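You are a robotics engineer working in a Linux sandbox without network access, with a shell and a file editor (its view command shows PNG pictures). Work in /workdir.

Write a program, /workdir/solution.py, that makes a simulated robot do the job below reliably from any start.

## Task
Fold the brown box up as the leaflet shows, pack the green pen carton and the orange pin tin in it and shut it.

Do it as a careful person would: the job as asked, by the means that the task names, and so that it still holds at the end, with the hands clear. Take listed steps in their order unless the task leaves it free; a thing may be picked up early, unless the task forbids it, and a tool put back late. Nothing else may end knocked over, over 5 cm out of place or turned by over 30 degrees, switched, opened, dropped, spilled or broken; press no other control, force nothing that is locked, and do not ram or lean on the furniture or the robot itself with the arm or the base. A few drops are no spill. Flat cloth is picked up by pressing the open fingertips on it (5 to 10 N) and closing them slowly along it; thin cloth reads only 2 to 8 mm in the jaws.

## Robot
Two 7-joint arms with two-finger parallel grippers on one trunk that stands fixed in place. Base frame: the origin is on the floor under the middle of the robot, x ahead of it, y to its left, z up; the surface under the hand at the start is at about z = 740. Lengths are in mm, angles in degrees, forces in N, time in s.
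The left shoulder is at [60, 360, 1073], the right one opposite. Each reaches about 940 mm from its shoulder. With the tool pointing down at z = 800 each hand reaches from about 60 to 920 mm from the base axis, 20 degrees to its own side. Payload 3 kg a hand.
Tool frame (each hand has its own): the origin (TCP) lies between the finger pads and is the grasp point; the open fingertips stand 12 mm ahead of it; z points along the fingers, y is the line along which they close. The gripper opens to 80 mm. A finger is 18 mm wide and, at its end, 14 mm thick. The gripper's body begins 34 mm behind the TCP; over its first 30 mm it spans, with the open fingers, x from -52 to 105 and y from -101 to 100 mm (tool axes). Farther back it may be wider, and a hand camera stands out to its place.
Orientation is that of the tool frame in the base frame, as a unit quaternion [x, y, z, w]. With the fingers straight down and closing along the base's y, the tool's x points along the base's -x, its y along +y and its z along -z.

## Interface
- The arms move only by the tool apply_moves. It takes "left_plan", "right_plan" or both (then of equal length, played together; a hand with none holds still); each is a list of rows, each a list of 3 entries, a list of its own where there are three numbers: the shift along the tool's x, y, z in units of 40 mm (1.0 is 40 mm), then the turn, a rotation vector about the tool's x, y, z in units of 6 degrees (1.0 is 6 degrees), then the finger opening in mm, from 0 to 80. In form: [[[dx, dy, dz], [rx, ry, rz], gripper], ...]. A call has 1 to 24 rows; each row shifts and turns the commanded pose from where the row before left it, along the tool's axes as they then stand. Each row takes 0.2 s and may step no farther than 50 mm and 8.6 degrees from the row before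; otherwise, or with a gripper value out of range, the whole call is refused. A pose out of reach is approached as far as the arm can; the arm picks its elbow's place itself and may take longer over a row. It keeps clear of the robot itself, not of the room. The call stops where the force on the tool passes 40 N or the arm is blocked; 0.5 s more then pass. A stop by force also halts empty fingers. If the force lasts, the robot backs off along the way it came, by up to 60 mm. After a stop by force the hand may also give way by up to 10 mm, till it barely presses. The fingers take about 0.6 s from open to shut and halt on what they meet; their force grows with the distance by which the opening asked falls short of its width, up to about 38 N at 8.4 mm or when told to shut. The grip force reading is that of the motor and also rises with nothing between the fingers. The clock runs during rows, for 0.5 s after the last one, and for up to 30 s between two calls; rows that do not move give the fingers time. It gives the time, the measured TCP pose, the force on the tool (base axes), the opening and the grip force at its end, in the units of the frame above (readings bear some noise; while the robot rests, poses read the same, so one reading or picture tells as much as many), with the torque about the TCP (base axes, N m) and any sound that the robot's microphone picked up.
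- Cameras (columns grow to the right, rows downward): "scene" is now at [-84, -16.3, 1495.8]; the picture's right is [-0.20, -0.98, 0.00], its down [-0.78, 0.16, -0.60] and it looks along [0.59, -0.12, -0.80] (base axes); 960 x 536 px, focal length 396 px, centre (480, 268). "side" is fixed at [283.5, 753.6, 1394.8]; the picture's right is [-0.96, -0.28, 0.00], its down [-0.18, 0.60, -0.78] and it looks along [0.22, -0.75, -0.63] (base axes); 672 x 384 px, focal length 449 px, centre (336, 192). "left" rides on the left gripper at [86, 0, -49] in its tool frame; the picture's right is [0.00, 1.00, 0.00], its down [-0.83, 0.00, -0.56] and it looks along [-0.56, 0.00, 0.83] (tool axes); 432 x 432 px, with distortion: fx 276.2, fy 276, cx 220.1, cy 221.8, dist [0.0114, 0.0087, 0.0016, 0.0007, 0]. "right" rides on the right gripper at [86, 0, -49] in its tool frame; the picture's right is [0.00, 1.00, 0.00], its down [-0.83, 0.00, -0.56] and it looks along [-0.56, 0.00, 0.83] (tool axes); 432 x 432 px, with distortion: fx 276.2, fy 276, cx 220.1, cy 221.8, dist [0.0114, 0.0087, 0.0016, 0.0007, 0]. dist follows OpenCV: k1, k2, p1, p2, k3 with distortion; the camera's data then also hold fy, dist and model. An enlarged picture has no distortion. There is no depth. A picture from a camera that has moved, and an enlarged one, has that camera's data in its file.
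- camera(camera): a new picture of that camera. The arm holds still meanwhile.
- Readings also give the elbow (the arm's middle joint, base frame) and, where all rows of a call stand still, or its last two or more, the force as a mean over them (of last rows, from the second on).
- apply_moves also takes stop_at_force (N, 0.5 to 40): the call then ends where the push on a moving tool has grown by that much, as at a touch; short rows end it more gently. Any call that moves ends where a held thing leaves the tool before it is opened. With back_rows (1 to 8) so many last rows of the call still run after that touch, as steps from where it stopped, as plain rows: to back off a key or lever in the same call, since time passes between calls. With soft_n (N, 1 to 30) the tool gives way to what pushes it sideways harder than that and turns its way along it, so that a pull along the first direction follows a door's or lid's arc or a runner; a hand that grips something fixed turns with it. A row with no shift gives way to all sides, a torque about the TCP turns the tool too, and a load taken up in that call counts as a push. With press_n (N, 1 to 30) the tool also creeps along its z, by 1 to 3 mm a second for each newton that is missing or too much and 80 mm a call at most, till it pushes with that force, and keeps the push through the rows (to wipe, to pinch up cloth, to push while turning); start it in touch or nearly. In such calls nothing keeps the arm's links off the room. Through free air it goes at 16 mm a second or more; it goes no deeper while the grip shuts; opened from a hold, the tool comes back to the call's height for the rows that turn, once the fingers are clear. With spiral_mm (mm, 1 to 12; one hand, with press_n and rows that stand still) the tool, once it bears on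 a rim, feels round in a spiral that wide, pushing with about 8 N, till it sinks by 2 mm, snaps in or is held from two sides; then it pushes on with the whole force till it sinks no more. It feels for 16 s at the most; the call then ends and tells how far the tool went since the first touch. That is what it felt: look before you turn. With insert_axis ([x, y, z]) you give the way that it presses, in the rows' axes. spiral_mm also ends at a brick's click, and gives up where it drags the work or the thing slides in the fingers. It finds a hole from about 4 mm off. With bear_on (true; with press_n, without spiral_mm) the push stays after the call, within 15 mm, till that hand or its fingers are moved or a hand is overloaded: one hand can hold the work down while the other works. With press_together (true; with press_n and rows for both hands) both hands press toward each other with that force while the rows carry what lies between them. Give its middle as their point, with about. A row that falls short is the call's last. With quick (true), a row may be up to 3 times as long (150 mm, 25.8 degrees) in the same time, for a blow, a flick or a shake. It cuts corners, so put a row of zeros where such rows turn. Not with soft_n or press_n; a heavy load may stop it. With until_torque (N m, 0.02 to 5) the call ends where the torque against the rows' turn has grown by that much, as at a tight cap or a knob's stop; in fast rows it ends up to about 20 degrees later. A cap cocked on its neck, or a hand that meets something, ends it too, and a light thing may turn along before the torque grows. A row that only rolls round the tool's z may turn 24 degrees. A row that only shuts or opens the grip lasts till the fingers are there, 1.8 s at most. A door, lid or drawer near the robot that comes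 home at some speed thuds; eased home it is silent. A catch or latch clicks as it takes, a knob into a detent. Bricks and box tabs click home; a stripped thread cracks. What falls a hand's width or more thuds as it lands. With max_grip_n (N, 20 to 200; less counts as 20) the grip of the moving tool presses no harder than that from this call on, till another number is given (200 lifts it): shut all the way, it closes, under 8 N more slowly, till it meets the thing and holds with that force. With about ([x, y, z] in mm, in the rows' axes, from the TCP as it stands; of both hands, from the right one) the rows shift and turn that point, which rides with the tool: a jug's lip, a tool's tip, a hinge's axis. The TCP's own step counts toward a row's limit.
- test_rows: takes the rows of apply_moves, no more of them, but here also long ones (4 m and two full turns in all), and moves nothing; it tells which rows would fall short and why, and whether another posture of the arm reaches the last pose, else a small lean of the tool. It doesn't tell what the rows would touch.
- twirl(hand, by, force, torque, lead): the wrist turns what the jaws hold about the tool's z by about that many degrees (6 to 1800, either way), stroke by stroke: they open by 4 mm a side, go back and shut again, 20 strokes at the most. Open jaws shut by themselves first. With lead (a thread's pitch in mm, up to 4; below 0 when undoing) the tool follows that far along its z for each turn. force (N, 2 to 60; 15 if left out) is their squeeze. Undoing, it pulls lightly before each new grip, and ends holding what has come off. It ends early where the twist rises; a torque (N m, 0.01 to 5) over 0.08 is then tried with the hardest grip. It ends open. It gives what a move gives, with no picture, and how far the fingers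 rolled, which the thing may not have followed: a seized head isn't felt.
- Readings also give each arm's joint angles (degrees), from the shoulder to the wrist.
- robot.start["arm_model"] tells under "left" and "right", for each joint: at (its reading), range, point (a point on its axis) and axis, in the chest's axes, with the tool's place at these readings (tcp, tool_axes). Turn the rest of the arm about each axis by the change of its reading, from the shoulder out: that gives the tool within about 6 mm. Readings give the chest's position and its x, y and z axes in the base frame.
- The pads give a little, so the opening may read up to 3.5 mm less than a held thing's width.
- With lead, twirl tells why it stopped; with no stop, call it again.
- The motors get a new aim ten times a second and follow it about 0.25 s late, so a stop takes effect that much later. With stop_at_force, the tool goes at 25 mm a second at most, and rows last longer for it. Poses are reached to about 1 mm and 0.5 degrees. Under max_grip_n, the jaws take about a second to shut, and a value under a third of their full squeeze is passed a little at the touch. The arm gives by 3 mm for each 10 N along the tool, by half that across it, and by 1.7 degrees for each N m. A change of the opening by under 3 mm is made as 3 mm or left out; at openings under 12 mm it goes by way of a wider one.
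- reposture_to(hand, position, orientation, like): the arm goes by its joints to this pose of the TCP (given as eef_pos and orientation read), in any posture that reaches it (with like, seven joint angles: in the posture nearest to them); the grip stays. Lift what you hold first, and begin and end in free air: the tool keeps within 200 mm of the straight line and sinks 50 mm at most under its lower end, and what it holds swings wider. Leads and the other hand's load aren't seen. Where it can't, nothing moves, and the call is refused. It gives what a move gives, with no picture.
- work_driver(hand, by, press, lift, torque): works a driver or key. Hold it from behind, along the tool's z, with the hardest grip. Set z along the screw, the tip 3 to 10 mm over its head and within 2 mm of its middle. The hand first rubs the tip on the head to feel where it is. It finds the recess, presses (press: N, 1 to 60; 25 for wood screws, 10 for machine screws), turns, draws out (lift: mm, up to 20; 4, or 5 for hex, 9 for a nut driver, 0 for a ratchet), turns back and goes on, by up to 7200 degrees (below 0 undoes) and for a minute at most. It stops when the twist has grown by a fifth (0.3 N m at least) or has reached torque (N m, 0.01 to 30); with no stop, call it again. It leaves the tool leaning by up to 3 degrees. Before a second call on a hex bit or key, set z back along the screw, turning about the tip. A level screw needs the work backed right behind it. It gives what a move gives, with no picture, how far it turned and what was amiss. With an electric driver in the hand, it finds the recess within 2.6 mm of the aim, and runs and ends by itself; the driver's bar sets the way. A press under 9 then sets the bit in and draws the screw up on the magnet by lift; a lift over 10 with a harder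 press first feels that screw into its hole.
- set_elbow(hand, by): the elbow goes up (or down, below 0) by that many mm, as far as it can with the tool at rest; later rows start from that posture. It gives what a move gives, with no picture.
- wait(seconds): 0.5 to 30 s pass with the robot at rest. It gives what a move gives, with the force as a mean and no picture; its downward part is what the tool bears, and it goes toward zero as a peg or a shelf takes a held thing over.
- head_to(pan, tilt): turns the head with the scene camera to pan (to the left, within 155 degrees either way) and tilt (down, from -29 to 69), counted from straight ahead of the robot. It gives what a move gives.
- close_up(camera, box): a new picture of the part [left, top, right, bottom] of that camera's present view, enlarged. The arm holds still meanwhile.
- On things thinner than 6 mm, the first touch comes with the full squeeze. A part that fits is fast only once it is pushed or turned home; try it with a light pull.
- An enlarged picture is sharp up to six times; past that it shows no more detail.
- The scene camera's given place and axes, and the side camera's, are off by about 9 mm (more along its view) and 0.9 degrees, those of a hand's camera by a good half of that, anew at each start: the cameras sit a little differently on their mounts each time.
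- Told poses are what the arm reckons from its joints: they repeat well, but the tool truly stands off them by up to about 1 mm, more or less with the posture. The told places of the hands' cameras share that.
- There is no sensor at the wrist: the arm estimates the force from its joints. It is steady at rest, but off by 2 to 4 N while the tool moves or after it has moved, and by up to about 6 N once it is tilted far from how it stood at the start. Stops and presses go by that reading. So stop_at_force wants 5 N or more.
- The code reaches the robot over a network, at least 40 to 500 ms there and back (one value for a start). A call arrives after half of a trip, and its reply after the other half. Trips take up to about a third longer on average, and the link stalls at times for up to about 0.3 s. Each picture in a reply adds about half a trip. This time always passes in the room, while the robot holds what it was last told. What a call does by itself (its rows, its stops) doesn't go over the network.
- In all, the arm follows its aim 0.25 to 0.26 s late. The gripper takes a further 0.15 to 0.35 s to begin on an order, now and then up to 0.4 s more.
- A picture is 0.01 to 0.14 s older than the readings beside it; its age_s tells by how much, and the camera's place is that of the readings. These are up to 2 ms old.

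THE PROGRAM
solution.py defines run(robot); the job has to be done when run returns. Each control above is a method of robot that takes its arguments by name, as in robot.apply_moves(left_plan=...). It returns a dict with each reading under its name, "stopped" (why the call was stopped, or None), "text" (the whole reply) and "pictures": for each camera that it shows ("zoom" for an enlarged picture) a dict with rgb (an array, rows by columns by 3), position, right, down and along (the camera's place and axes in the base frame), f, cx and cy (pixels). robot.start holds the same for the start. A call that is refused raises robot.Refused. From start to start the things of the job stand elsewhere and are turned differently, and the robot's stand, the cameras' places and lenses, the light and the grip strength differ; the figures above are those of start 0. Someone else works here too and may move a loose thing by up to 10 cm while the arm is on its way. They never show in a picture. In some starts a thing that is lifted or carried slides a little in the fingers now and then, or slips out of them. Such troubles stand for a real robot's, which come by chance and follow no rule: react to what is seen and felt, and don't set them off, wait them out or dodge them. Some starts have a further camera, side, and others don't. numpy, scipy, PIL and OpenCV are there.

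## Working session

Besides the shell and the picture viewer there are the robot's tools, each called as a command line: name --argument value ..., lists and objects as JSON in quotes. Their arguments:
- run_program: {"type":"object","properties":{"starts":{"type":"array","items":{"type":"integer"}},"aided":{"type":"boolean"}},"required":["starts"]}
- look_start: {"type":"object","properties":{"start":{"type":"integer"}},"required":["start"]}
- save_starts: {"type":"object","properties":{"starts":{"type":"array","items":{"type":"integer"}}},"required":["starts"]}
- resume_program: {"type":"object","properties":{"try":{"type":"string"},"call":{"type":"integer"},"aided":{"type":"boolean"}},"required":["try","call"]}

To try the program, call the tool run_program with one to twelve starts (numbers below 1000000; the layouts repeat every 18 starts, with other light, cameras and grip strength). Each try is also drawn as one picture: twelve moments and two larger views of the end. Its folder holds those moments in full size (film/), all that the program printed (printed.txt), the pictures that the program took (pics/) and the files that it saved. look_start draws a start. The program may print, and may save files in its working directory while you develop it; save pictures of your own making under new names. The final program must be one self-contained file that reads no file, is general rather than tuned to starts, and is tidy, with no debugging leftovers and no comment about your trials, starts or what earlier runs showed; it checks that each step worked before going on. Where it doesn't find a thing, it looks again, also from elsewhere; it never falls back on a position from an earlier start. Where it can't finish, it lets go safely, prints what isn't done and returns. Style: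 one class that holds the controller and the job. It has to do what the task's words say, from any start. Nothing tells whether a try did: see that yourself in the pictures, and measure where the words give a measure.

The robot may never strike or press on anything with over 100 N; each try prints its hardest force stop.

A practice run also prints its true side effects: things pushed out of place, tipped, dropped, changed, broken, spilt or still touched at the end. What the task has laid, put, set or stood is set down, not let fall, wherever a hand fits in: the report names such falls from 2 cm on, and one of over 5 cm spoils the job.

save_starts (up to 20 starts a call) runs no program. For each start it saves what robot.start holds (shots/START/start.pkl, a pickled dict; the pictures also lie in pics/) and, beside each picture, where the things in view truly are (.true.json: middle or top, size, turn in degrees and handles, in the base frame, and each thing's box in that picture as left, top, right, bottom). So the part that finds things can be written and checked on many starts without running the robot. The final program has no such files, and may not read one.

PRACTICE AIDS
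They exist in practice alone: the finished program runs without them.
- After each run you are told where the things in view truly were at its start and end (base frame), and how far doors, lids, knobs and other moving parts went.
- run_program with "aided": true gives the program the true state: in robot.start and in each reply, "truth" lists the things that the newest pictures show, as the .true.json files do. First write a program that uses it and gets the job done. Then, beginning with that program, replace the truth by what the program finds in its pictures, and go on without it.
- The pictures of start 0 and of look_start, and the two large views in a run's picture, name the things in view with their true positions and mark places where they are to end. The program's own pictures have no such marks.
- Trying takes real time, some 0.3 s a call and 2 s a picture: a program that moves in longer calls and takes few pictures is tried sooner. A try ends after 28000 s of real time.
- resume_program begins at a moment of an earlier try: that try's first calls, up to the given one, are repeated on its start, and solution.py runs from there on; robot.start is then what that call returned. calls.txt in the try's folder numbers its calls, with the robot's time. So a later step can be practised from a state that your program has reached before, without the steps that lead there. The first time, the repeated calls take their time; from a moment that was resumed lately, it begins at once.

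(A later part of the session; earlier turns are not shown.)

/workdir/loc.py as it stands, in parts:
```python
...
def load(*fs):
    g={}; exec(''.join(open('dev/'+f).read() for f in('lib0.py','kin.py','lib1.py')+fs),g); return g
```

```bash
cd /workdir && cat src/e_fold.py
```

```text
    # ------------------------------------------------------------ folding

    def insist(self, what, step, tries=4):
        """Repeats a step until it reports that it worked."""
        for _ in range(tries):
            try:
                if step():
                    return
            except InterruptedError:
                self.withdraw()
        raise RuntimeError(f"{what} failed")

    def take_hold(self, hand, position, turn, opening=80, *names):
        """Puts one hand down on the card, then measures the box with the other."""
        other = HANDS[hand == "left"]
        for _ in range(3):
            place = self.place
            if other in self.working:
                self.hop(other, np.array([0, 290 if other == "left" else -160, 200]), ACROSS[other])
            self.hold(hand, np.array(position, float), turn, opening)
            self.look(other, *names)
            if hand in self.working and np.abs((self.place - place) * (1, 1, 2)).max() < 10:
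                return
        raise RuntimeError("the box can't be held")

    def push_edge(self, hand, edge, out, turn, want):
        """Pushes the closed fingers against a flat card's edge till they lag by about so much.

        Returns where they are told to be, and the lag.
        """
        start = edge + out * (5 + THICK)
        self.hop(hand, start + 8 * EZ, turn, 0, over=80)
        start[2] = max(self.touch(hand, 0.6) - 0.1, -1.0)
        aim, lag = start - out * 5, 0.0
        self.move(hand, self.at(start, turn), step=2)
        for _ in range(3):
            aim = aim - out * min(8, 1.5 * (want - lag))
            self.move(hand, self.at(aim, turn), step=2)
            lag = (self.tip(hand, measured=True)[0] - aim) @ out
            if lag > 0.8 * want:
                break
        return aim, lag

    def lift(self, hand, name, turn):
        """Raises a flat panel by friction on its edge, far enough for a fingertip to get under it."""
        part = PANELS[name]
        turn = rot(part.axis, -2) @ turn
        aim, lag = self.push_edge(hand, part.hinge + part.out * part.length, part.out, turn, 5.3)
        radius = part.out * (part.length - lag)
        pivot = aim - THICK * part.out - radius
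        path = [(pivot + rot(part.axis, angle) @ radius + rot(part.axis, angle / 4) @ part.out * THICK,
                 rot(part.axis, angle / 4) @ turn) for angle in (1.5, 3, 5, *range(8, 41, 4))]
        self.move(hand, *(self.at(*point) for point in path), hold=2)
        position, leaning = path[-1]
        self.move(hand, self.at(position + rot(part.axis, 40) @ part.out * (lag + 5), leaning),
                  self.at([*(aim + part.out * 13)[:2], position[2] + 5], turn), step=8)

    def fold(self, hand, name, top, shift=(0, 0, 0), opening=0):
        """Bends a raised panel over to an angle and holds it there till the crease has set."""
        part, turn = PANELS[name], ACROSS[hand]
        hinge = part.hinge + shift + CARD / 2 * EZ
        lead = part.out * (THICK if part.out[0] else WIDE / 2)

        def arc(angles, grip):
            for angle in angles:
                along, normal = rot(part.axis, angle) @ part.out, rot(part.axis, angle) @ EZ
                edge = hinge + along * (part.length - grip * (angle < 60)) - CARD / 2 * normal
                position = edge - 12 * (EZ if angle < 90 else along) + lead
                position[2] = max(position[2], 3 + 0.65 * (angle - 6) if angle < 60 else 0)
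                yield self.at(position, turn)

        self.hop(hand, hinge + CARD / 2 * EZ + part.out * (part.length + 6) + lead, turn, opening)
        self.move(hand, *arc([*range(6, top, 7), top], 2), step=8)
        self.wait(5)
        self.move(hand, *arc(range(top, int(top * 0.43), -12), 0), step=14)

    def stand_up(self, hand, name, enough, top, turn, **how):
        """Lifts and folds a panel until it stays up by enough."""
        for _ in range(4):
            if self.angle[name] > enough:
                break
            if self.angle[name] < 10:
                self.lift(hand, name, turn)
            else:
                self.fold(hand, name, top, **how)
            self.look(hand, name)
        return self.angle[name] > enough

    def fold_side(self, side):
        name = f"{side} side"
        self.make_room(name)
        self.take_hold("left", (-52 * SIDES[side], 95, CARD), ALONG, 80, name)
        return self.stand_up("right", name, 76, 148, ACROSS["right"], shift=(0, -75, 0))

    def fold_ear(self, hand, side, end):
        """Hooks an ear inward with one finger, then pinches it to its side wall till the crease has set."""
        name, k, m, turn = f"{side} {end} ear", SIDES[side], ENDS[end], ACROSS[hand]

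        def at(x, y, opening=70, height=27, turn=turn):
            """The outer finger's pad, x inward from the ear's hinge and y toward the box's middle."""
            return self.at(np.array([k * (HALF_X - x - opening / 2), m * (78.3 - y), height]), turn)

        if self.angle[name] < 45:
            leaning = rot(EY, 3 * k) @ turn
            self.hop(hand, np.array([k * (HALF_X - 9), m * 120.3, 17]), leaning, 70)
            self.move(hand, *(at(x, y, 70, 17, leaning) for x, y in ((0, -42), (18, -42), (34, -34), (42, -20), (42, -10))),
                      step=10)
            self.move(hand, at(20, -40), at(0, -74), step=14)
        else:
            self.hop(hand, np.array([k * (HALF_X - 35), m * 152.3, 27]), turn, 70)
        self.move(hand, at(-42, -74), at(-42, -30), at(-38, 0), at(-36, 12), step=14)
        self.move(hand, at(-12, 20, 36), opening=36, step=4)
        self.move(hand, at(-2, 24, 14), opening=14, step=4)
        self.wait(4)
        self.move(hand, at(-3, 24, 40), opening=40, step=7)
        self.move(hand, at(-4, 24), opening=70, step=8)
        self.move(hand, at(-12, 24), at(-12, 24, height=85), step=25)
        self.look(hand, name)

    def fold_ears(self, end):
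        names = [f"{side} {end} ear" for side in SIDES]
        if end == "front":
            self.make_room("front")
            self.take_hold("left", (0, 148, CARD), ALONG, 80, *names)
        else:
            self.make_room("back ears")
            self.take_hold("right", WALL_TOP, ACROSS["right"], 80, *names)
        for side, name in zip(SIDES, names):
            if self.angle[name] < 72:
                self.fold_ear("right" if end == "front" else "left", side, end)
        return all(self.angle[name] >= 72 for name in names)

    def front_stand(self, y, z, tilt, opening, leading=False):
        """The right hand in the plane of the front wall's roll: its outer finger's pad, or its inner finger's back."""
        turn = rot(EX, tilt)
        shift = -(opening / 2 + THICK) if leading else opening / 2
        return self.at(np.array([0, y, z]) + shift * turn @ EY, turn @ ALONG)

    def lift_front_wall(self):
        """Raises the front wall's three panels by friction on the far edge, which sets the first crease."""
        length = -PANELS["inner wall"].solid[:, 1].min() - HALF_Y
        aim, lag = self.push_edge("right", -(HALF_Y + length) * EY, -EY, rot(EX, -2) @ ALONG, 3.4)
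        pivot = aim[1] + THICK + length - lag

        def at(radius, angle, tilt):
            _, y, z = radius * ray(180 - angle)
            return self.front_stand(pivot + y, aim[2] + z, tilt, 0, leading=True)

        radius = length - lag
        self.move("right", *(at(radius, angle, 0.35 * angle - 2) for angle in (1, 2, 3, 5, *range(8, 45, 4))))
        self.wait(2)
        self.move("right", at(radius, 36, 11), at(radius + 10, 28, 11), self.front_stand(-215, 25, 5, 0, True), step=12)
        return aim[2]

    def roll_front_wall(self, level):
        """Curls the front wall up and over the ears with the back of a finger, then closes the fingers round it."""
        def on_edge(wall, top, tilt, inner=13, push=1):
            slope = wall + top + inner
            _, y, z = (np.array([0, -HALF_Y, CARD / 2 + level]) + WALL * ray(180 - wall) + 6.8 * ray(180 - wall - top)
                       + 52.9 * ray(180 - slope) + CARD / 2 * ray(270 - slope) - push * ray(180 - wall - top / 2)
                       - 11 * ray(180 - max(slope, 90 - tilt)))
            return self.front_stand(y, z + THICK * max(0, ray(slope + tilt - 180)[2]), tilt, 44, leading=True)

        self.hop("right", np.array([0, -251.5, 30]), ALONG, 44, over=30)
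        self.move("right", self.front_stand(-205, 10 + level, 1, 44, True),
                  self.front_stand(-200, 3 + level, 0, 44, True), step=12)
        for stretch in ([(5, 2, 0, 2, 2.5), (7, 6, 0, 5, 3), (11, 10, 0, 9, 3), (20, 14, 0, 13, 3), (27, 20, 0, 14, 3)],
                        [(30, 32, 0, 14, 3), (31, 45, 0, 14, 2), (34, 58, 5)],
                        [(44, 66, 12), (56, 70, 18), (68, 72, 22)], [(76, 76, 24), (80, 84, 24)]):
            self.move("right", *(on_edge(*point) for point in stretch), step=8)
        for y, z, tilt, opening in ((-85, 33, 20, 44), (-84, 29, 10, 41), (-84, 26, 0, 35)):
            self.move("right", self.front_stand(y, z + level, tilt, opening), opening=opening, step=3, turn=2.5, hold=1)

    def seat_front_wall(self):
        """Pinches the doubled wall, presses it down with the palm and rocks it till both tabs click home."""
        def at(y, z):
            return self.at(np.array([0, y, z]), ALONG)

        for y, opening in ((-70.5, 29), (-74, 22), (-76, 14), (-78, 8), (-78, 0)):
            with suppress(InterruptedError):
                self.move("right", at(y, 25), opening=opening, step=2, hold=2)
        for depth in (6, 5, 4):
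            with suppress(InterruptedError):
                self.move("right", at(-78, 15), at(-78, depth), opening=0, step=1.5, hold=1)
            with suppress(InterruptedError):
                self.move("right", at(-78, 14), opening=6, step=3, hold=2)
                self.aim["right"] = self.tcp("right")
                self.move("right", *(at(y, depth + 1) for y in (-78, -82, -74, -82, -74, -78)), step=1.5)
            if self.clicks >= 2:
                break
        self.move("right", at(-78, 14), step=3)
        self.grip("right", 40)
        if self.clicks < 2:
            self.move("right", at(-70, 14), at(-70, 3), step=1, hold=2)

    def fold_front_wall(self):
        names = ("front wall", "wall top", "inner wall")
        self.make_room("front")
        self.take_hold("left", (0, 148, CARD), ALONG, 80, *names)
        self.clicks = 0
        self.roll_front_wall(self.lift_front_wall())
        self.seat_front_wall()
        if self.clicks >= 2:
            self.angle.update({name: 90.0 for name in PANELS if name in names or "side" in name or "front" in name})
        self.rise("right")
        self.look("right", *names * (self.clicks < 2))
        return self.clicks >= 2

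    def pinch_front_wall(self):
        self.hop("right", np.array([0, -78, 28]), ALONG, 40)
        self.grip("right", 0)
        if not 6 < self.now["right_opening"] < 14:
            raise InterruptedError("the front wall isn't in the fingers")

    def hold_lid(self, name):
        self.make_room(name)
        self.take_hold("right", (0, 156, CARD + 2.1), rot(EX, 14) @ ACROSS["right"], 70, name)

    def fold_flap(self):
        """The flap stays short of square, as its spring against the front wall is what keeps the lid shut."""
        self.hold_lid("lid flap")
        return self.stand_up("left", "lid flap", 50, 112, ALONG, opening=50)

    def fold_wing(self, side):
        name = f"{side} lid wing"
        self.hold_lid(name)
        return self.stand_up("left", name, 86, 165, ACROSS["left"], shift=(0, 8, 0))

    def behind_lid(self, angle, opening):
        """The left hand, leaning back, with the back of its leading finger on the lid's outer face."""
        turn = rot(EX, -30) @ ALONG
        if angle <= 60:
            point = 209 * ray(angle) + 15 * turn[:, 2]
        else:
            wall = min(angle, 100) - np.clip((angle - 60) / 2, 0, 10)
            inset = 15 + (max(0, angle - 100) * 0.9 if opening else 0)
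            point = WALL * ray(wall) + (LID + 0.8 - inset) * ray(angle) + CARD / 2 * ray(angle - 90)
        return self.at(point + [0, HALF_Y, CARD / 2] + turn[:, 1] * (opening / 2 + THICK), turn)

    def get_behind_lid(self, angle, opening):
        goal = np.linalg.inv(frame(self.place)) @ self.behind_lid(angle, opening)
        position, turn = goal[:3, 3] + TIP * goal[:3, 2], goal[:3, :3]
        self.hop("left", position + 60 * EY, turn, opening, over=200)
        self.move("left", self.at(position, turn), step=20)

    def fold_back_wall(self):
        """Lifts the lid by its flap, then pushes it upright from behind, while the other hand holds the tray."""
        def on_flap(angle, off=0):
            tilt = angle * 45 / 70 - 10
            return self.at((WALL + LID + min(angle / 4, 3)) * ray(angle) + (14 + off) * ray(90 + tilt)
                           + [0, HALF_Y, CARD / 2], rot(EX, tilt) @ ALONG)

        self.make_room("lid")
        self.park("left")
        self.look("right", "back wall")
        self.pinch_front_wall()
        self.look("left", "back wall")
        if self.angle["back wall"] < 15:
            self.hop("left", np.array([0, 289.7, 90]), ALONG, 56)
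            self.move("left", on_flap(0, 50), on_flap(0), step=12)
            self.grip("left", 0)
            self.move("left", *(on_flap(angle) for angle in range(0, 71, 5)), step=18)
            self.wait(3)
            self.move("left", *(on_flap(angle) for angle in range(70, 34, -5)), step=18)
            self.grip("left", 56)
            self.move("left", on_flap(35, 60))
        self.get_behind_lid(20, 0)
        self.move("left", *(self.behind_lid(angle, 0) for angle in range(25, 111, 5)), step=20)
        self.wait(3)
        self.move("left", *(self.behind_lid(angle, 0) for angle in range(105, 19, -5)), step=20)
        self.move("left", frame(self.place) @ pose(50 * EY) @ np.linalg.inv(frame(self.place)) @ self.aim["left"])
        self.park("left")
        self.grip("right", 40)
        self.look("right", "back wall")
        return self.angle["back wall"] > 25

    def astride_lid(self, angle, gap=1):
        """The open left hand with one finger behind the back wall and the other pressing the lid to an angle."""
        turn, slope = rot(EX, -30) @ ALONG, np.radians(180 - angle)
        y = HALF_Y + CARD / 2 + gap - 80 * turn[1, 1]
        z = max(WALL + CARD / 2 + CARD / 2 / np.cos(slope) + (HALF_Y - y + back * turn[1, 1]) * np.tan(slope)
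                + back * turn[2, 1] for back in (0, THICK))
        return self.at(np.array([0, y, z]) + 40 * turn[:, 1], turn)

    def on_flap(self, lid, flap, lean, radius=29, off=0):
        """The right hand's fingertips against the flap's outer face."""
        turn = rot(EX, lean) @ ACROSS["right"]
        return self.at([0, HALF_Y - off, WALL + CARD / 2] + LID * ray(lid) + radius * ray(lid + flap)
                       + CARD / 2 * ray(lid + flap - 90) + WIDE / 2 * turn[:, 0], turn)

    def shut(self):
        """Brings the lid over, tucks its flap in behind the front wall and presses the lid home."""
        self.make_room("lid")
        self.look("right", "back wall", "lid")
        turn = rot(EX, 45) @ ACROSS["right"]
        self.hold("right", WALL_TOP - WIDE / 2 * turn[:, 0], turn, 60, depth=5, over=100)
        first = int(max(20, self.angle["back wall"] + self.angle["lid"] - 8))
        self.get_behind_lid(first, 80)
        self.move("left", *(self.behind_lid(angle, 80) for angle in range(first, 101, 5)), step=18)
        self.move("left", *(self.behind_lid(angle, 80) for angle in range(max(first, 103), 143, 3)),
                  self.astride_lid(143), step=10)
        position, turn = self.tip("right")
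        self.move("right", self.at(position + 7 * EZ, turn), self.at(position + [0, -50, 10], turn), step=10)
        self.move("left", *(self.astride_lid(angle) for angle in (146, 150, 155, 159)), step=4)
        self.move("right", self.on_flap(159, 45, 40, off=45), self.on_flap(159, 45, 40, off=15), step=15)
        self.move("right", *(self.on_flap(159, flap, max(25, 53.5 - 0.3 * flap)) for flap in range(45, 109, 9)), step=4)
        self.play({"left": [self.astride_lid(angle) for angle in range(160, 168)],
                   "right": [self.on_flap(160 + i, 108, 25, 29 - i / 2) for i in range(8)]}, step=3)
        position, turn = self.tip("right")
        self.move("right", self.at(position + [0, -12, 2], turn), self.at(position + [0, -60, 20], turn), step=8)
        self.move("left", *(self.astride_lid(angle) for angle in range(168, 183, 2)), step=3)
        self.wait(3)
        self.move("left", self.astride_lid(180, 3), self.astride_lid(170, 6), self.astride_lid(150, 20), step=5)
        self.park("left")
        self.angle.update({"back wall": 89.0, "lid": 91.0, "lid flap": 86.0})
        self.look("right", "lid", "back wall")
        return self.angle["back wall"] > 80 and self.angle["back wall"] + self.angle["lid"] > 172

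    # ------------------------------------------------------------ the job

    def run(self):
        steps = [(f"folding the {side} side up", lambda side=side: self.fold_side(side)) for side in SIDES]
        steps += [("folding the front ears in", lambda: self.fold_ears("front")),
                  ("rolling the front wall over them", self.fold_front_wall),
                  ("folding the back ears in", lambda: self.fold_ears("back")),
                  ("folding the lid's flap", self.fold_flap)]
        steps += [(f"folding the lid's {side} wing", lambda side=side: self.fold_wing(side)) for side in SIDES]
        steps += [("folding the back wall up", self.fold_back_wall)]
        steps += [(f"packing the {name}", lambda name=name: self.pack(name)) for name in GOODS]
        steps += [("shutting the lid", self.shut)]
        try:
            self.find_blank()
            self.survey()
            while steps:
                self.insist(*steps[0])
                steps.pop(0)
            self.park(*HANDS)
            print("The box is folded, packed and shut.")
        except (RuntimeError, InterruptedError, self.robot.Refused) as trouble:
            self.withdraw()
            print(f"Stopped: {trouble}. Not done: {'; '.join(what for what, _ in steps)}.")


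def run(robot):
    BoxJob(robot).run()
```

```bash
cd /workdir && cat t_kin.py && ls dev && cat v1.py | head -80 && ls runs | tail -15 && cat mont.py
```

```text
import sys,numpy as np
import t_plan as tp
from t_plan import *
K={}; exec(open('dev/lib0.py').read().split('class Dev')[0]+open('dev/kin.py').read(),K)
class Kin:
    class Refused(Exception): pass
    def __init__(s,start):
        s.start=start; s.T={h:pose(start[h+'_eef_pos'],Rotation.from_quat(start[h+'_orientation']).as_matrix()) for h in HANDS}
        s.j={h:np.array(start[h+'_joint angles']) for h in HANDS}; s.g={h:80 for h in HANDS}; s.reset(); s.rows=0; s.calls=0
    def reset(s): s.worst=(999,); s.lim=(999,); s.out=set(); s.sw=[]; s.hit=(999,)
    def read(s):
        r=dict(text='click, click',stopped=None); s.calls+=1
        for h in HANDS: r.update({h+'_eef_pos':s.T[h][:3,3].copy(),h+'_orientation':Rotation.from_matrix(s.T[h][:3,:3]).as_quat(),h+'_opening':{34:41,46:53,0:9}.get(s.g[h],s.g[h])})
        return r
    def apply_moves(s,stop_at_force=None,**P):
        n={len(p) for p in P.values()}; assert len(n)==1 and 1<=max(n)<=24
        for i in range(max(n)):
            s.rows+=1
            for k,p in P.items():
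                h=k[:-5]; a,b,g=p[i]; a=np.array(a)*40; b=np.array(b)*6; assert np.linalg.norm(a)<=50 and np.linalg.norm(b)<=8.6 and 0<=g<=80
                s.T[h]=s.T[h]@pose(a,rot(b,1)); s.g[h]=g; s.j[h],ok=K['ik'](h,s.T[h],s.j[h],6)
                if not ok: s.out.add(h)
                mg=np.minimum(s.j[h]-K['LIM'][:,0],K['LIM'][:,1]-s.j[h]); s.lim=min(s.lim,(round(mg.min()),h[0]+str(mg.argmin()+1)))
                T=s.T[h]; H=hand_hull(T[:3,3]+TIP*T[:3,2]-TABLE*EZ,T[:3,:3],g); H=H[H[:,2]<265]
                if len(H): s.hit=min(s.hit,(round(s.job.clearance(np.zeros(3),H)),h))
            if i%2==0 or i==max(n)-1: c=K['clear'](s.j['left'],s.j['right']); s.worst=min(s.worst,(round(c[0]),*c[1:]))
        return s.read()
    def wait(s,seconds): return s.read()
    def reposture_to(s,hand,position,orientation,like):
        s.j[hand],ok=K['ik'](hand,s.T[hand],like); s.sw.append(round(K['swivel'](hand,s.j[hand]))); return s.read()
def check(i,verbose):
    j,v,tr,ok,err=setup(i); r=j.robot=Kin(j.robot.start); r.job=j; j.survey=lambda:0; j.overview=lambda *a:j.park(*HANDS) or type('V',(),{})(); j.picture=lambda c:None
    j.search=lambda v:True; j.climb=lambda v:0; j.fit=lambda *a:0; j.agrees=lambda v:True
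    nxt={}
    def match(v,names=()):
        j.angle.update(nxt); nxt.clear(); return True
    j.match=match; j.spot=lambda v,n:(keep[n],True); keep=dict(j.goods)
    def after(name,f):
        old=getattr(j,name)
        def new(*a,**k):
            if name=='fold_ear': f(*a)
            x=old(*a,**k); f(*a); return x
        setattr(j,name,new)
    after('lift',lambda h,n,*a:nxt.update({n:19})); after('fold',lambda h,n,*a:nxt.update({n:64 if 'flap' in n else 92})); after('fold_ear',lambda h,s,e:0 if 0 else nxt.update({f'{s} {e} ear':90}))
    after('put',lambda n,p,*a:keep.update({n:np.array(p,float)})); after('get_behind_lid',lambda a,g:nxt.update({'back wall':35} if g==0 else {}))
    old=j.insist; out=[]
    def insist(what,step,tries=4):
        old(what,step,tries)
        if verbose or r.worst[0]<5 or r.lim[0]<5 or r.out or r.hit[0]<5: out.append(f'   {what}: {np.round(j.place)} arms {r.worst} lim {r.lim} hit {r.hit} {r.out or ""} {r.sw if verbose else ""}')
        r.reset()
    j.insist=insist; j.run(); print(i,r.calls,r.rows); print('\n'.join(out))
if __name__=='__main__':
    for i in (map(int,sys.argv[1:]) if len(sys.argv)>1 else range(18)): check(i,len(sys.argv)==2)
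d1.py
d2.py
e1.py
e2.py
e3.py
e4.py
e5.py
e6.py
e7.py
e8.py
j1.py
j1_old.py
j2.py
j3.py
kin.py
lib0.py
lib1.py
r1.py
r2.py
r3.py
r4.py
r5.py
r6.py
r7.py
r8.py
import numpy as np, cv2, pickle, time
from scipy.spatial.transform import Rotation as Rot
from scipy.ndimage import map_coordinates
exec(open('dev/lib0.py').read().split('class Dev')[0])
def rect(x0,x1,y0,y1): return [(x0,y0),(x1,y0),(x1,y1),(x0,y1)]
PAN={'floor':(None,None,None,rect(-91.5,91.5,-81.5,81.5)),
 'front wall':('floor',(0,-81.5),(-1,0),rect(-93,93,-136.6,-81.5)),
 'wall top':('front wall',(0,-136.6),(-1,0),rect(-89,89,-143.4,-136.6)),
 'inner wall':('wall top',(0,-143.4),(-1,0),rect(-87,87,-196.3,-143.4)),
 'back wall':('floor',(0,81.5),(1,0),rect(-91.5,91.5,81.5,136.6)),
 'lid':('back wall',(0,136.6),(1,0),rect(-87,87,136.6,289.7)),
 'lid flap':('lid',(0,289.7),(1,0),[(-82,289.7),(82,289.7),(70.5,335.5),(-70.5,335.5)])}
for n,g in(('left',-1),('right',1)):
    PAN[n+' side']=('floor',(g*91.5,0),(0,-g),rect(g*91.5,g*146.7,-78.3,78.3))
    for m,k in(('front',-1),('back',1)):
        PAN[f'{n} {m} ear']=(n+' side',(g*120,k*78.3),(k,0),[(g*x,k*y) for x,y in[(94.5,78.3),(145,78.3),(145,117),(135,137),(94.5,137)]])
    PAN[n+' lid wing']=('lid',(g*87,200),(0,-g),[(g*x,y) for x,y in[(87,142),(100,145),(112,152),(123,164),(130,178),(134.5,193),(134.5,263),(87,281)]])
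def truth_pose(tr):
    # least squares over pivots of flat parts
    b=tr['brown box']; pts=[((0,0),b['centre'][:2])]
    for n,p in {'back wall':(0,81.5),'front wall':(0,-81.5),'left side':(-91.5,0),'right side':(91.5,0),'lid':(0,136.6),'lid flap':(0,289.7),'wall top':(0,-136.6),'inner wall':(0,-143.4)}.items():
        if n in tr and tr[n]['pivot'][2]<743 and abs(tr.get('back wall',{'now':0})['now'] if 'lid' in n else 0)<2 and not(n=='inner wall' and tr['front wall']['now']>2): pts.append((p,tr[n]['pivot'][:2]))
    A=np.array([p for p,_ in pts],float);B=np.array([p for _,p in pts],float);a=A-A.mean(0);c=B-B.mean(0)
    t=np.arctan2((a[:,0]*c[:,1]-a[:,1]*c[:,0]).sum(),(a*c).sum());R=rot(EZ,np.degrees(t))[:2,:2]
    return np.r_[B.mean(0)-R@A.mean(0),np.degrees(t)]
def frames(place,ang):
    F={'floor':pose([place[0],place[1],741.5],rot(EZ,place[2]))}
    for n,(par,pv,ax,_) in PAN.items():
        if par:
            R=rot([*ax,0],ang.get(n,0)); p=np.array([*pv,0.]); F[n]=F[par]@pose(p-R@p,R)
    return F
class View:
    def __init__(s,cam,p):
        s.cam=cam; s.K=np.array([[p['f'],0,p['cx']],[0,p.get('fy',p['f']),p['cy']],[0,0,1]])
        s.rgb=cv2.undistort(p['rgb'],s.K,np.asarray(p['dist'],float)) if 'dist' in p else p['rgb']
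        s.T=pose(p['position'],np.array([p['right'],p['down'],p['along']]).T)
    def frame(s,m): return s.T@pose(m[:3],Rot.from_rotvec(m[3:],degrees=True).as_matrix())
    def project(s,P,m):
        T=s.frame(m); q=(P-T[:3,3])@T[:3,:3]@s.K.T; return q[...,:2]/np.maximum(q[...,2:],20)
def rectify(v,m,place,z=743,S=.5,xr=(-170,170),yr=(-220,350)):
    X,Y=np.meshgrid(np.arange(*xr,S),np.arange(yr[1],yr[0],-S)); B=pose([place[0],place[1],z],rot(EZ,place[2]))
    uv=v.project(np.stack([X,Y,0*X],-1)@B[:3,:3].T+B[:3,3],m).astype('f4'); return cv2.remap(v.rgb,uv[...,0],uv[...,1],cv2.INTER_CUBIC)
def samples(step=6):
    out={}
    for n,(_,_,_,poly) in PAN.items():
        V=np.array([[*p,0.] for p in poly]); c=V.mean(0); S=[]
        for a,b in zip(V,np.roll(V,-1,0)):
            L=np.linalg.norm(b-a); t=(b-a)/L; o=np.cross(t,EZ); o*=np.sign(o@(a-c)); k=max(1,int(L/step))
            S+=[(a+t*L*(i+.5)/k,t,o) for i in range(k)]
        out[n]=np.array(S)
    return out
SAM=samples()
def prism(n,F): return np.array([[*p,z] for p in PAN[n][3] for z in(-1.5,1.5)])@F[n][:3,:3].T+F[n][:3,3]
def silhouette(v,m,F):
    M=np.zeros(v.rgb.shape[:2],np.uint8)
    for n in PAN: cv2.fillConvexPoly(M,cv2.convexHull((np.clip(v.project(prism(n,F),m),-3000,3000)*16).astype(np.int32)),1,shift=4)
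    return M
def contour(v,m,F):
    M=silhouette(v,m,F); H,W=M.shape; res=[]
    for i,n in enumerate(PAN):
        R,p=F[n][:3,:3],F[n][:3,3]; S=SAM[n]; P=S[:,0]@R.T+p; uv=v.project(P,m)
        t=v.project(P+S[:,1]@R.T,m)-uv; nn=np.c_[t[:,1],-t[:,0]]; nn/=np.linalg.norm(nn,axis=1)[:,None]+1e-9
        nn*=np.sign(((v.project(P+S[:,2]@R.T,m)-uv)*nn).sum(1))[:,None]
        z=1.5*np.sign(((v.project(P+R[:,2],m)-uv)*nn).sum(1)); L=S[:,0]+z[:,None]*EZ; uv=v.project(L@R.T+p,m)
        ok=np.all((uv>5)&(uv<[W-6,H-6]),1)
        for d in(2.5,5): q=np.clip(np.round(uv+d*nn).astype(int),0,[W-1,H-1]); ok&=M[q[:,1],q[:,0]]==0
        res.append(np.c_[np.full(ok.sum(),i),L[ok],uv[ok],nn[ok]])
    return np.vstack(res),M
def measure(v,C,reach):
    if not hasattr(v,'a'):
        f=cv2.GaussianBlur(v.rgb.astype('f4'),(0,0),.7)+4; v.a=np.log(f[...,0]/f[...,1]); v.f=f
    d=np.arange(-reach-3,reach+3.1,.5); q=C[:,None,4:6]+d[:,None]*C[:,None,6:8]
    a=map_coordinates(v.a,[q[...,1],q[...,0]],order=1,mode='nearest')
    ins,out=a[:,:-12],a[:,12:]; good=(ins>.1)&(ins<.5)&(ins-out>.15)&(out>-.6)
    step=(a[:,4:-8]-a[:,8:-4])*good*(1-.3*(d[6:-6]/reach)**2); k=step.argmax(1); i=np.arange(len(C)); ok=step[i,k]>.06
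    w=a[i[:,None],k[:,None]+np.arange(13)]; lo,hi=w[:,-2:].mean(1),w[:,:2].mean(1)
    off=d[k]+.5*(np.clip((w-lo[:,None])/np.maximum(hi-lo,.05)[:,None],0,1).sum(1)-.5)
    return ok,off,lo
def world(C,F):
    T=np.array(list(F.values()))[C[:,0].astype(int)]; return np.einsum('nij,nj->ni',T[:,:3,:3],C[:,1:4])+T[:,:3,3]
038_start9
039_start9
040_start9
041_start9
042_start9
043_start9
044_start9
045_start9
046_start9
047_start9
048_start2
048_start6
048_start9
049_start9
050_start9
import sys,glob
from PIL import Image
# mont.py [run] [glob] [cols] [width]
run=sys.argv[1] if len(sys.argv)>1 and sys.argv[1]!='-' else sorted(glob.glob('runs/*'))[-1].split('/')[-1]
pat=sys.argv[2] if len(sys.argv)>2 else 'pics/*.png'
cols=int(sys.argv[3]) if len(sys.argv)>3 else 3
w=int(sys.argv[4]) if len(sys.argv)>4 else 600
fs=[]
for p in pat.split(','): fs+=[f for f in sorted(glob.glob(f'runs/{run}*/{p}')) if '/000_' not in f]
ims=[Image.open(f).convert('RGB') for f in fs]
h=max(int(w*i.height/i.width) for i in ims); h=min(h,int(w*0.7)) if any(i.width>i.height for i in ims) else h
W=Image.new('RGB',(cols*w,h*((len(ims)+cols-1)//cols)))
for k,i in enumerate(ims):
    i.thumbnail((w,h)) if i.width>w or i.height>h else None
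    W.paste(i,((k%cols)*w,(k//cols)*h))
W.save('m0.png'); print([f.split('/')[-1] for f in fs],W.size)
```

```bash
cd /workdir && sed -n '/class Dev/,$p' dev/lib0.py | head -90; ls runs/050_start9 runs/050_start9/film; head -5 runs/050_start9/calls.txt; tail -3 runs/050_start9/calls.txt; cat dev/kin.py; nproc; free -g
```

```text
class Dev:
    def __init__(s,robot):
        s.robot=robot; s.r=robot.start; s.T={}; s.n=0; s.stops=0
        s.cmd={h:s.at(h) for h in HANDS}; s.grip={h:float(np.clip(round(s.r[h+'_opening']),0,80)) for h in HANDS}
        s.note(s.r)
    def at(s,h): return pose(s.r[h+'_eef_pos'],Rot.from_quat(s.r[h+'_orientation']).as_matrix())
    def note(s,r):
        s.fresh=set()
        for t in r.get('truth',[]) or []:
            s.T[t['name'].replace('brown box ','')]=t; s.fresh.add(t['name'].replace('brown box ',''))
    def call(s,name,**k):
        r=getattr(s.robot,name)(**k); s.n+=1
        if 'left_eef_pos' in r: s.r=r
        s.note(r)
        if name in('apply_moves','reposture_to','set_elbow'):
            x=[l for l in r['text'].split('\n') if l and not l.startswith(('t:','left_','right_','chest','head ','left joints','right joints','stopped in row','stops so far'))]
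            if x: print('  !#%d'%s.n,' | '.join(x)[:300])
            if r['stopped'] and not getattr(s,'quiet',0): print('  STOP#%d'%s.n,r['stopped'][:40],[np.round(r[h+'_contact_force']).tolist() for h in HANDS])
        return r
    def frame(s):
        b=s.T['brown box']; a=b['yaw']
        return pose([b['centre'][0],b['centre'][1],740],rot(EZ,a))
    def show(s,tag=''):
        b=s.T['brown box']
        print('#%d t=%.1f'%(s.n,s.r['t']),tag,'%.0f,%.0f'%tuple(b['centre'][:2]),b['yaw'],b['tilt'],' '.join(''.join(w[0] for w in k.split()).upper()+('' if k in s.fresh else '?')+'=%.0f'%t['now'] for k,t in sorted(s.T.items()) if 'now' in t and abs(t['now'])>1 and k not in getattr(s,'mute',())))
    def hand(s,h,B=None):
        T=s.at(h); f=np.array(s.r[h+'_contact_force']); c=s.cmd[h]
        if B is not None: T=np.linalg.inv(B)@T; f=B[:3,:3].T@f; c=np.linalg.inv(B)@c
        print('    ',h,'at',T[:3,3],'cmd',c[:3,3],'ang %.1f'%gap(T,c)[1],'F',f,'open',s.r[h+'_opening'],s.r[h+'_gripper_force'],(s.r['stopped'] or '')[:60])
    def go(s,left=None,right=None,grip=None,step=30,turn=7,hold=0,**k):
        """each of left/right: a pose or a list of poses"""
        P={h:(p if isinstance(p,list) else [p]) for h,p in(('left',left),('right',right)) if p is not None}
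        if grip:
            s.grip.update(grip)
            for h in grip: P.setdefault(h,[s.cmd[h]])
        m=max(len(p) for p in P.values())
        cur={h:s.cmd[h] for h in P}; seq={h:[] for h in P}
        for i in range(m):
            tg={h:P[h][min(i,len(P[h])-1)] for h in P}
            n=max(max(int(np.ceil(max(d/step,a/turn)-1e-6)),1) for d,a in(gap(cur[h],tg[h]) for h in P))
            for h in P:
                seq[h]+=[between(cur[h],tg[h],(j+1)/n) for j in range(n)]; cur[h]=tg[h]
        for h in P: seq[h]+=[cur[h]]*hold
        N=len(seq[next(iter(P))])
        for i in range(0,N,24):
            plans={}
            for h in P:
                rows=[];c=s.cmd[h]
                for T in seq[h][i:i+24]:
                    D=np.linalg.inv(c)@T
                    rows.append([(D[:3,3]/40).tolist(),(Rot.from_matrix(D[:3,:3]).as_rotvec(degrees=True)/6).tolist(),float(s.grip[h])]); c=T
                plans[h+'_plan']=rows; s.cmd[h]=c
            r=s.call('apply_moves',**plans,**k)
            if r['stopped']:
                s.stops+=1
                for h in HANDS: s.cmd[h]=s.at(h)
                return r
        return r
    def zoom(s,cam,p,half=120):
        c=s.call('camera',camera=cam)['pictures'][cam] if cam in HANDS else s.robot.start['pictures'][cam]
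        d=np.asarray(p)-c['position'];z=d@c['along'];u=d@c['right']/z*c['f']+c['cx'];v=d@c['down']/z*c['f']+c['cy'];w=half/z*c['f']
        H,W=c['rgb'].shape[:2]
        return s.call('close_up',camera=cam,box=[int(max(0,u-w)),int(max(0,v-w*H/W)),int(min(W,u+w)),int(min(H,v+w*H/W))])
def sweep(pivot,out,up,length,R,tip,angles,depth,preload=0):
    """poses (box frame) in which tool point `tip` (an edge of the finger) folds a panel"""
    pivot,out,up=map(lambda v:np.asarray(v,float),(pivot,out,up)); res=[]
    for i,a in enumerate(angles):
        Ri=R(a) if callable(R) else R; d=depth(a) if callable(depth) else depth; pl=preload(a) if callable(preload) else preload
        t=np.radians(a); u=out*np.cos(t)+up*np.sin(t); n=-out*np.sin(t)+up*np.cos(t)
        corner=pivot+u*(length-pl)-1.5*n; z=Ri[:,2]
        p=corner+z*d if z@n<0 else corner-u*d
        res.append(pose(p-Ri@np.asarray(tip,float),Ri))
    return res
runs/050_start9:
calls.txt
film
film.png
pics
printed.txt
solution.py
views.pkl

runs/050_start9/film:
00_339s.png
01_339s.png
02_341s.png
03_341s.png
04_341s.png
05_341s.png
06_359s.png
07_359s.png
08_359s.png
09_359s.png
10_363s.png
11_363s.png
1 3.8 s reposture_to
2 7.4 s reposture_to
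3 8.3 s apply_moves
4 9.7 s apply_moves
5 10.7 s apply_moves
184 360.7 s camera
185 362.5 s apply_moves
186 362.8 s camera
DH=[(0,0,333),(0,-90,0),(0,90,316),(82.5,90,0),(-82.5,-90,384),(0,90,0),(88,90,0)]
LIM=np.array([[-164,164],[-99,99],[-164,164],[6,174],[-164,164],[-33,179],[-209,119.]])
SG=np.array([1,1,1,-1,1,-1,1.]); OF=np.array([0,0,0,0,0,180,45.])
MIR=np.diag([1,-1,1,1.])
TOOL=pose([0,0,207],rot(EZ,135))
def links(h,j):
    T=pose([60,-360,740],np.eye(3)); out=[]
    for (a,al,d),q in zip(DH,np.radians(SG*j+OF)):
        ca,sa=np.cos(np.radians(al)),np.sin(np.radians(al)); c,s=np.cos(q),np.sin(q)
        T=T@np.array([[c,-s,0,a],[s*ca,c*ca,-sa,-sa*d],[s*sa,c*sa,ca,ca*d],[0,0,0,1]]); out.append(T)
    out.append(T@TOOL)
    if h=='left': out=[MIR@T for T in out]
    return out
def fk(h,j):
    T=links(h,j)[-1]
    return T@MIR if h=='left' else T
# capsules: link, a, b, radius
CAPS={'l4':(3,[0,0,0],[-82,110,0],62),'fore':(4,[0,0,-260],[0,10,-190],58),'br':(4,[0,45,-170],[0,80,-30],38),'disc':(4,[0,45,0],[0,80,0],50),
 'l6':(5,[0,0,-5],[0,0,15],46),'l6b':(5,[0,0,10],[80,10,0],44),'m7':(5,[88,-20,0],[88,45,0],44),'l7':(7,[0,0,-150],[0,0,-120],44),'pil':(7,[0,0,-128],[0,-60,-128],28),
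 'h1':(7,[0,-80,-56],[0,80,-56],24),'h2':(7,[0,-72,-85],[0,72,-85],32),'blk':(7,[-38,0,-56],[-38,0,-85],18),'cam':(7,[93,0,-59],[93,0,-59.1],21),'stalk':(7,[90,0,-65],[30,0,-105],8),'fin':(7,[0,0,0],[0,0,-30],17)}
def caps(h,j):
    Ls=links(h,j); A=[];Bs=[];R=[]
    for l,a,b,r in CAPS.values():
        A.append(Ls[l][:3,:3]@a+Ls[l][:3,3]);Bs.append(Ls[l][:3,:3]@b+Ls[l][:3,3]);R.append(r)
    return np.array(A),np.array(Bs),np.array(R)
def segdist(A,B,C,D):
    A,B=A[:,None],B[:,None];u=B-A;v=D-C;w=A-C
    a=(u*u).sum(-1);b=(u*v).sum(-1);c=(v*v).sum(-1);d=(u*w).sum(-1);e=(v*w).sum(-1)
    s=np.clip((b*e-c*d)/np.maximum(a*c-b*b,1e-9),0,1);t=np.clip((b*s+e)/c,0,1);s=np.clip((b*t-d)/a,0,1)
    return np.linalg.norm(w+u*s[...,None]-v*t[...,None],axis=-1)
def clear(jl,jr):
    A,B,R=caps('left',jl);C,D,S=caps('right',jr)
    M=segdist(A,B,C,D)-R[:,None]-S; i,k=np.unravel_index(M.argmin(),M.shape); N=list(CAPS)
    return M.min(),N[i],N[k]
def jac(h,j):
    Ls=links(h,j);p=Ls[-1][:3,3];sg=SG*(-1 if h=='left' else 1)
    Z=np.array([L[:3,2]*s for L,s in zip(Ls[:7],sg)]);O=np.array([L[:3,3] for L in Ls[:7]])
    return np.vstack([np.cross(Z,p-O).T/300,Z.T])
def ik(h,T,j,it=30):
    j=np.array(j,float)
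    for _ in range(it):
        F=fk(h,j);e=np.r_[(T[:3,3]-F[:3,3])/300,Rot.from_matrix(T[:3,:3]@F[:3,:3].T).as_rotvec()]
        if np.abs(e).max()<3e-4: return j,True
        J=jac(h,j);d=J.T@np.linalg.solve(J@J.T+1e-4*np.eye(6),e);d*=min(1,.3/np.abs(d).max())
        j=np.clip(j+np.degrees(d),LIM[:,0],LIM[:,1])
    return j,False
def ik3(h,T,j3,j0=None):
    p=T[:3,3]; az=np.degrees(np.arctan2((p[1]+360) if h=='right' else (360-p[1]),p[0]-60))
    x=T[:3,0]; yaw=np.degrees(np.arctan2(-x[1],-x[0]))*(1 if h=='right' else -1); yaw=(yaw+70)%360-70
    j=np.array([az,30,0,130,0,25,az-yaw]) if j0 is None else np.array(j0,float)
    j,ok=ik(h,T,j)
    for _ in range(60):
        e=j3-j[2]
        if abs(e)<.5: break
        n=np.linalg.svd(jac(h,j))[2][-1]; n*=np.sign(n[2]*e)
        j,ok=ik(h,T,np.clip(j+n*min(6,abs(e)/max(abs(n[2]),.2)),LIM[:,0],LIM[:,1]))
    return j,ok
def swivel(h,j):
    Ls=links('right',j); S,E,W=Ls[1][:3,3],Ls[3][:3,3],Ls[4][:3,3]
    d=(W-S)/np.linalg.norm(W-S); out=np.cross(d,EZ); out/=np.linalg.norm(out); up=np.cross(out,d)
    return np.degrees(np.arctan2((E-S)@out,(E-S)@up))
def iks(h,T,sw,j0=None):
    p=T[:3,3]; az=np.degrees(np.arctan2((p[1]+360) if h=='right' else (360-p[1]),p[0]-60))
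    x=T[:3,0]; yaw=np.degrees(np.arctan2(-x[1],-x[0]))*(1 if h=='right' else -1); yaw=(yaw+70)%360-70
    j=np.array([az-30,45,40,120,-40,35,az-yaw+25]) if j0 is None else np.array(j0,float)
    for _ in range(60):
        F=fk(h,j);s0=swivel(h,j);e=np.r_[(T[:3,3]-F[:3,3])/300,Rot.from_matrix(T[:3,:3]@F[:3,:3].T).as_rotvec(),np.radians(sw-s0)*.3]
        if np.abs(e).max()<3e-4: return j,True
        g=np.array([swivel(h,j+d*.01)-s0 for d in np.eye(7)[:4]]+[0,0,0])*100*.3
        J=np.vstack([jac(h,j),g]);d=J.T@np.linalg.solve(J@J.T+1e-4*np.eye(7),e);d*=min(1,.25/np.abs(d).max())
        j=np.clip(j+np.degrees(d),LIM[:,0],LIM[:,1])
    return j,False
2
               total        used        free      shared  buff/cache   available
Mem:               3           0           3           0           0           3
Swap:              0           0           0
```

```bash
cd /workdir && ls shots shots/9; python -c "
import json,glob
t=json.load(open(glob.glob('shots/9/*scene*.true.json')[0] if glob.glob('shots/9/*scene*.true.json') else glob.glob('shots/9/pics/*scene*.true.json')[0]))
for x in (t if isinstance(t,list) else t.items()): print(x)
" | cut -c1-400; cat t_plan.py
```

```text
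shots:
0
1
10
11
12
13
14
15
16
17
2
3
4
5
6
7
8
9

shots/9:
pics
start.pkl
('time_s', 0.0)
('things', [{'name': 'brown box', 'centre': [372.0, 118.0, 741.0], 'size': [183.0, 163.0, 3.0], 'yaw': 0.0, 'tilt': 0, 'foot_top_z': [740.0, 743.0], 'box': [362, 256, 429, 326]}, {'name': 'green pen carton', 'centre': [333.0, -199.0, 749.0], 'size': [140.0, 42.0, 18.0], 'yaw': -70.0, 'tilt': 0, 'foot_top_z': [740.0, 758.0], 'box': [491, 266, 545, 303]}, {'name': 'brown box inside', 'top': [372.0, 
import pickle,sys,time,json,numpy as np,cv2
exec(open('solution.py').read())
np.set_printoptions(precision=0,suppress=True,linewidth=200)
class Fake:
    def __init__(s,i): s.start=pickle.load(open(f'shots/{i}/start.pkl','rb'))
def setup(i):
    j=BoxJob(Fake(i)); v=develop('scene',j.robot.start['pictures']['scene']); tr={t['name']:t for t in json.load(open(f'shots/{i}/pics/000_scene.true.json'))['things']}
    ok=j.search(v); tp=np.array([*tr['brown box']['centre'][:2],tr['brown box']['yaw']]); err=j.place-tp
    # shift the camera so that the blank lies where it truly does
    v.pose=frame(tp)@np.linalg.inv(frame(j.place))@v.pose; j.place=tp
    j.overview=lambda *a:v; j.survey(); return j,v,tr,ok,err
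if __name__=='__main__':
  ims=[]
  for i in range(18):
    j,v,tr,ok,err=setup(i); t=time.time(); R=j.route('left side'); dt=time.time()-t; area=j.swept(R)
    print(i,ok,err,j.place,end=' | '); last=j.place
    for n,p in R.items():
        if p is not last: print(p,end=' ')
        print(''.join(w[0] for w in n.split()),'%.0f'%j.margin(n,p),end=' '); last=p
    im=np.dstack([j.from_above(v,j.robot.start['pictures']['scene']['rgb'][...,c]) for c in(2,1,0)]).astype('u1'); im[j.clear<0]=im[j.clear<0]//2+np.array([0,0,120],'u1'); im[abs(j.support)<4]=(255,255,0); im[abs(area)<4]=(255,0,255)
    for n in GOODS:
        if n not in j.goods: print('NO',n,end=''); continue
        e=np.hypot(*(j.goods[n][:2]-tr[n]['centre'][:2])); print('| e%.0f'%e,end=' ')
        if least(area,j.goods[n],GOODS[n].outline)<5:
            j.pick=lambda n:0; j.locate=lambda n:0
            def put(n,p,*a,**k): j.goods[n]=p
            j.put=put; g=j.goods[n]; j.put_aside(n,R); p=j.goods[n]
            print(p,'%.0f %.0f %.0f'%(least(area,p,GOODS[n].outline),least(j.support,p,GOODS[n].outline),j.grasp_margin(n,p[None],R['lid'])[0]),end='')
        cv2.polylines(im,[cv2.convexHull(cells(spread(j.goods[n],GOODS[n].outline)).astype('i4'))],True,(0,255,255),1)
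    print()
    for n,p in R.items(): cv2.polylines(im,[cells(spread(p,band(91,-81,81))).astype('i4')],True,(255,255,255) if n in STAGES[0] else (0,0,0),1)
    im=np.ascontiguousarray(im.transpose(1,0,2)[::-1,::-1]); cv2.putText(im,str(i),(3,20),0,.7,(0,255,255),2); ims.append(im)
  cv2.imwrite('m0.png',np.vstack([np.hstack(ims[i:i+4]) for i in range(0,16,4)]+[np.hstack(ims[16:]+[ims[0]*0]*2)])); print(dt)
```

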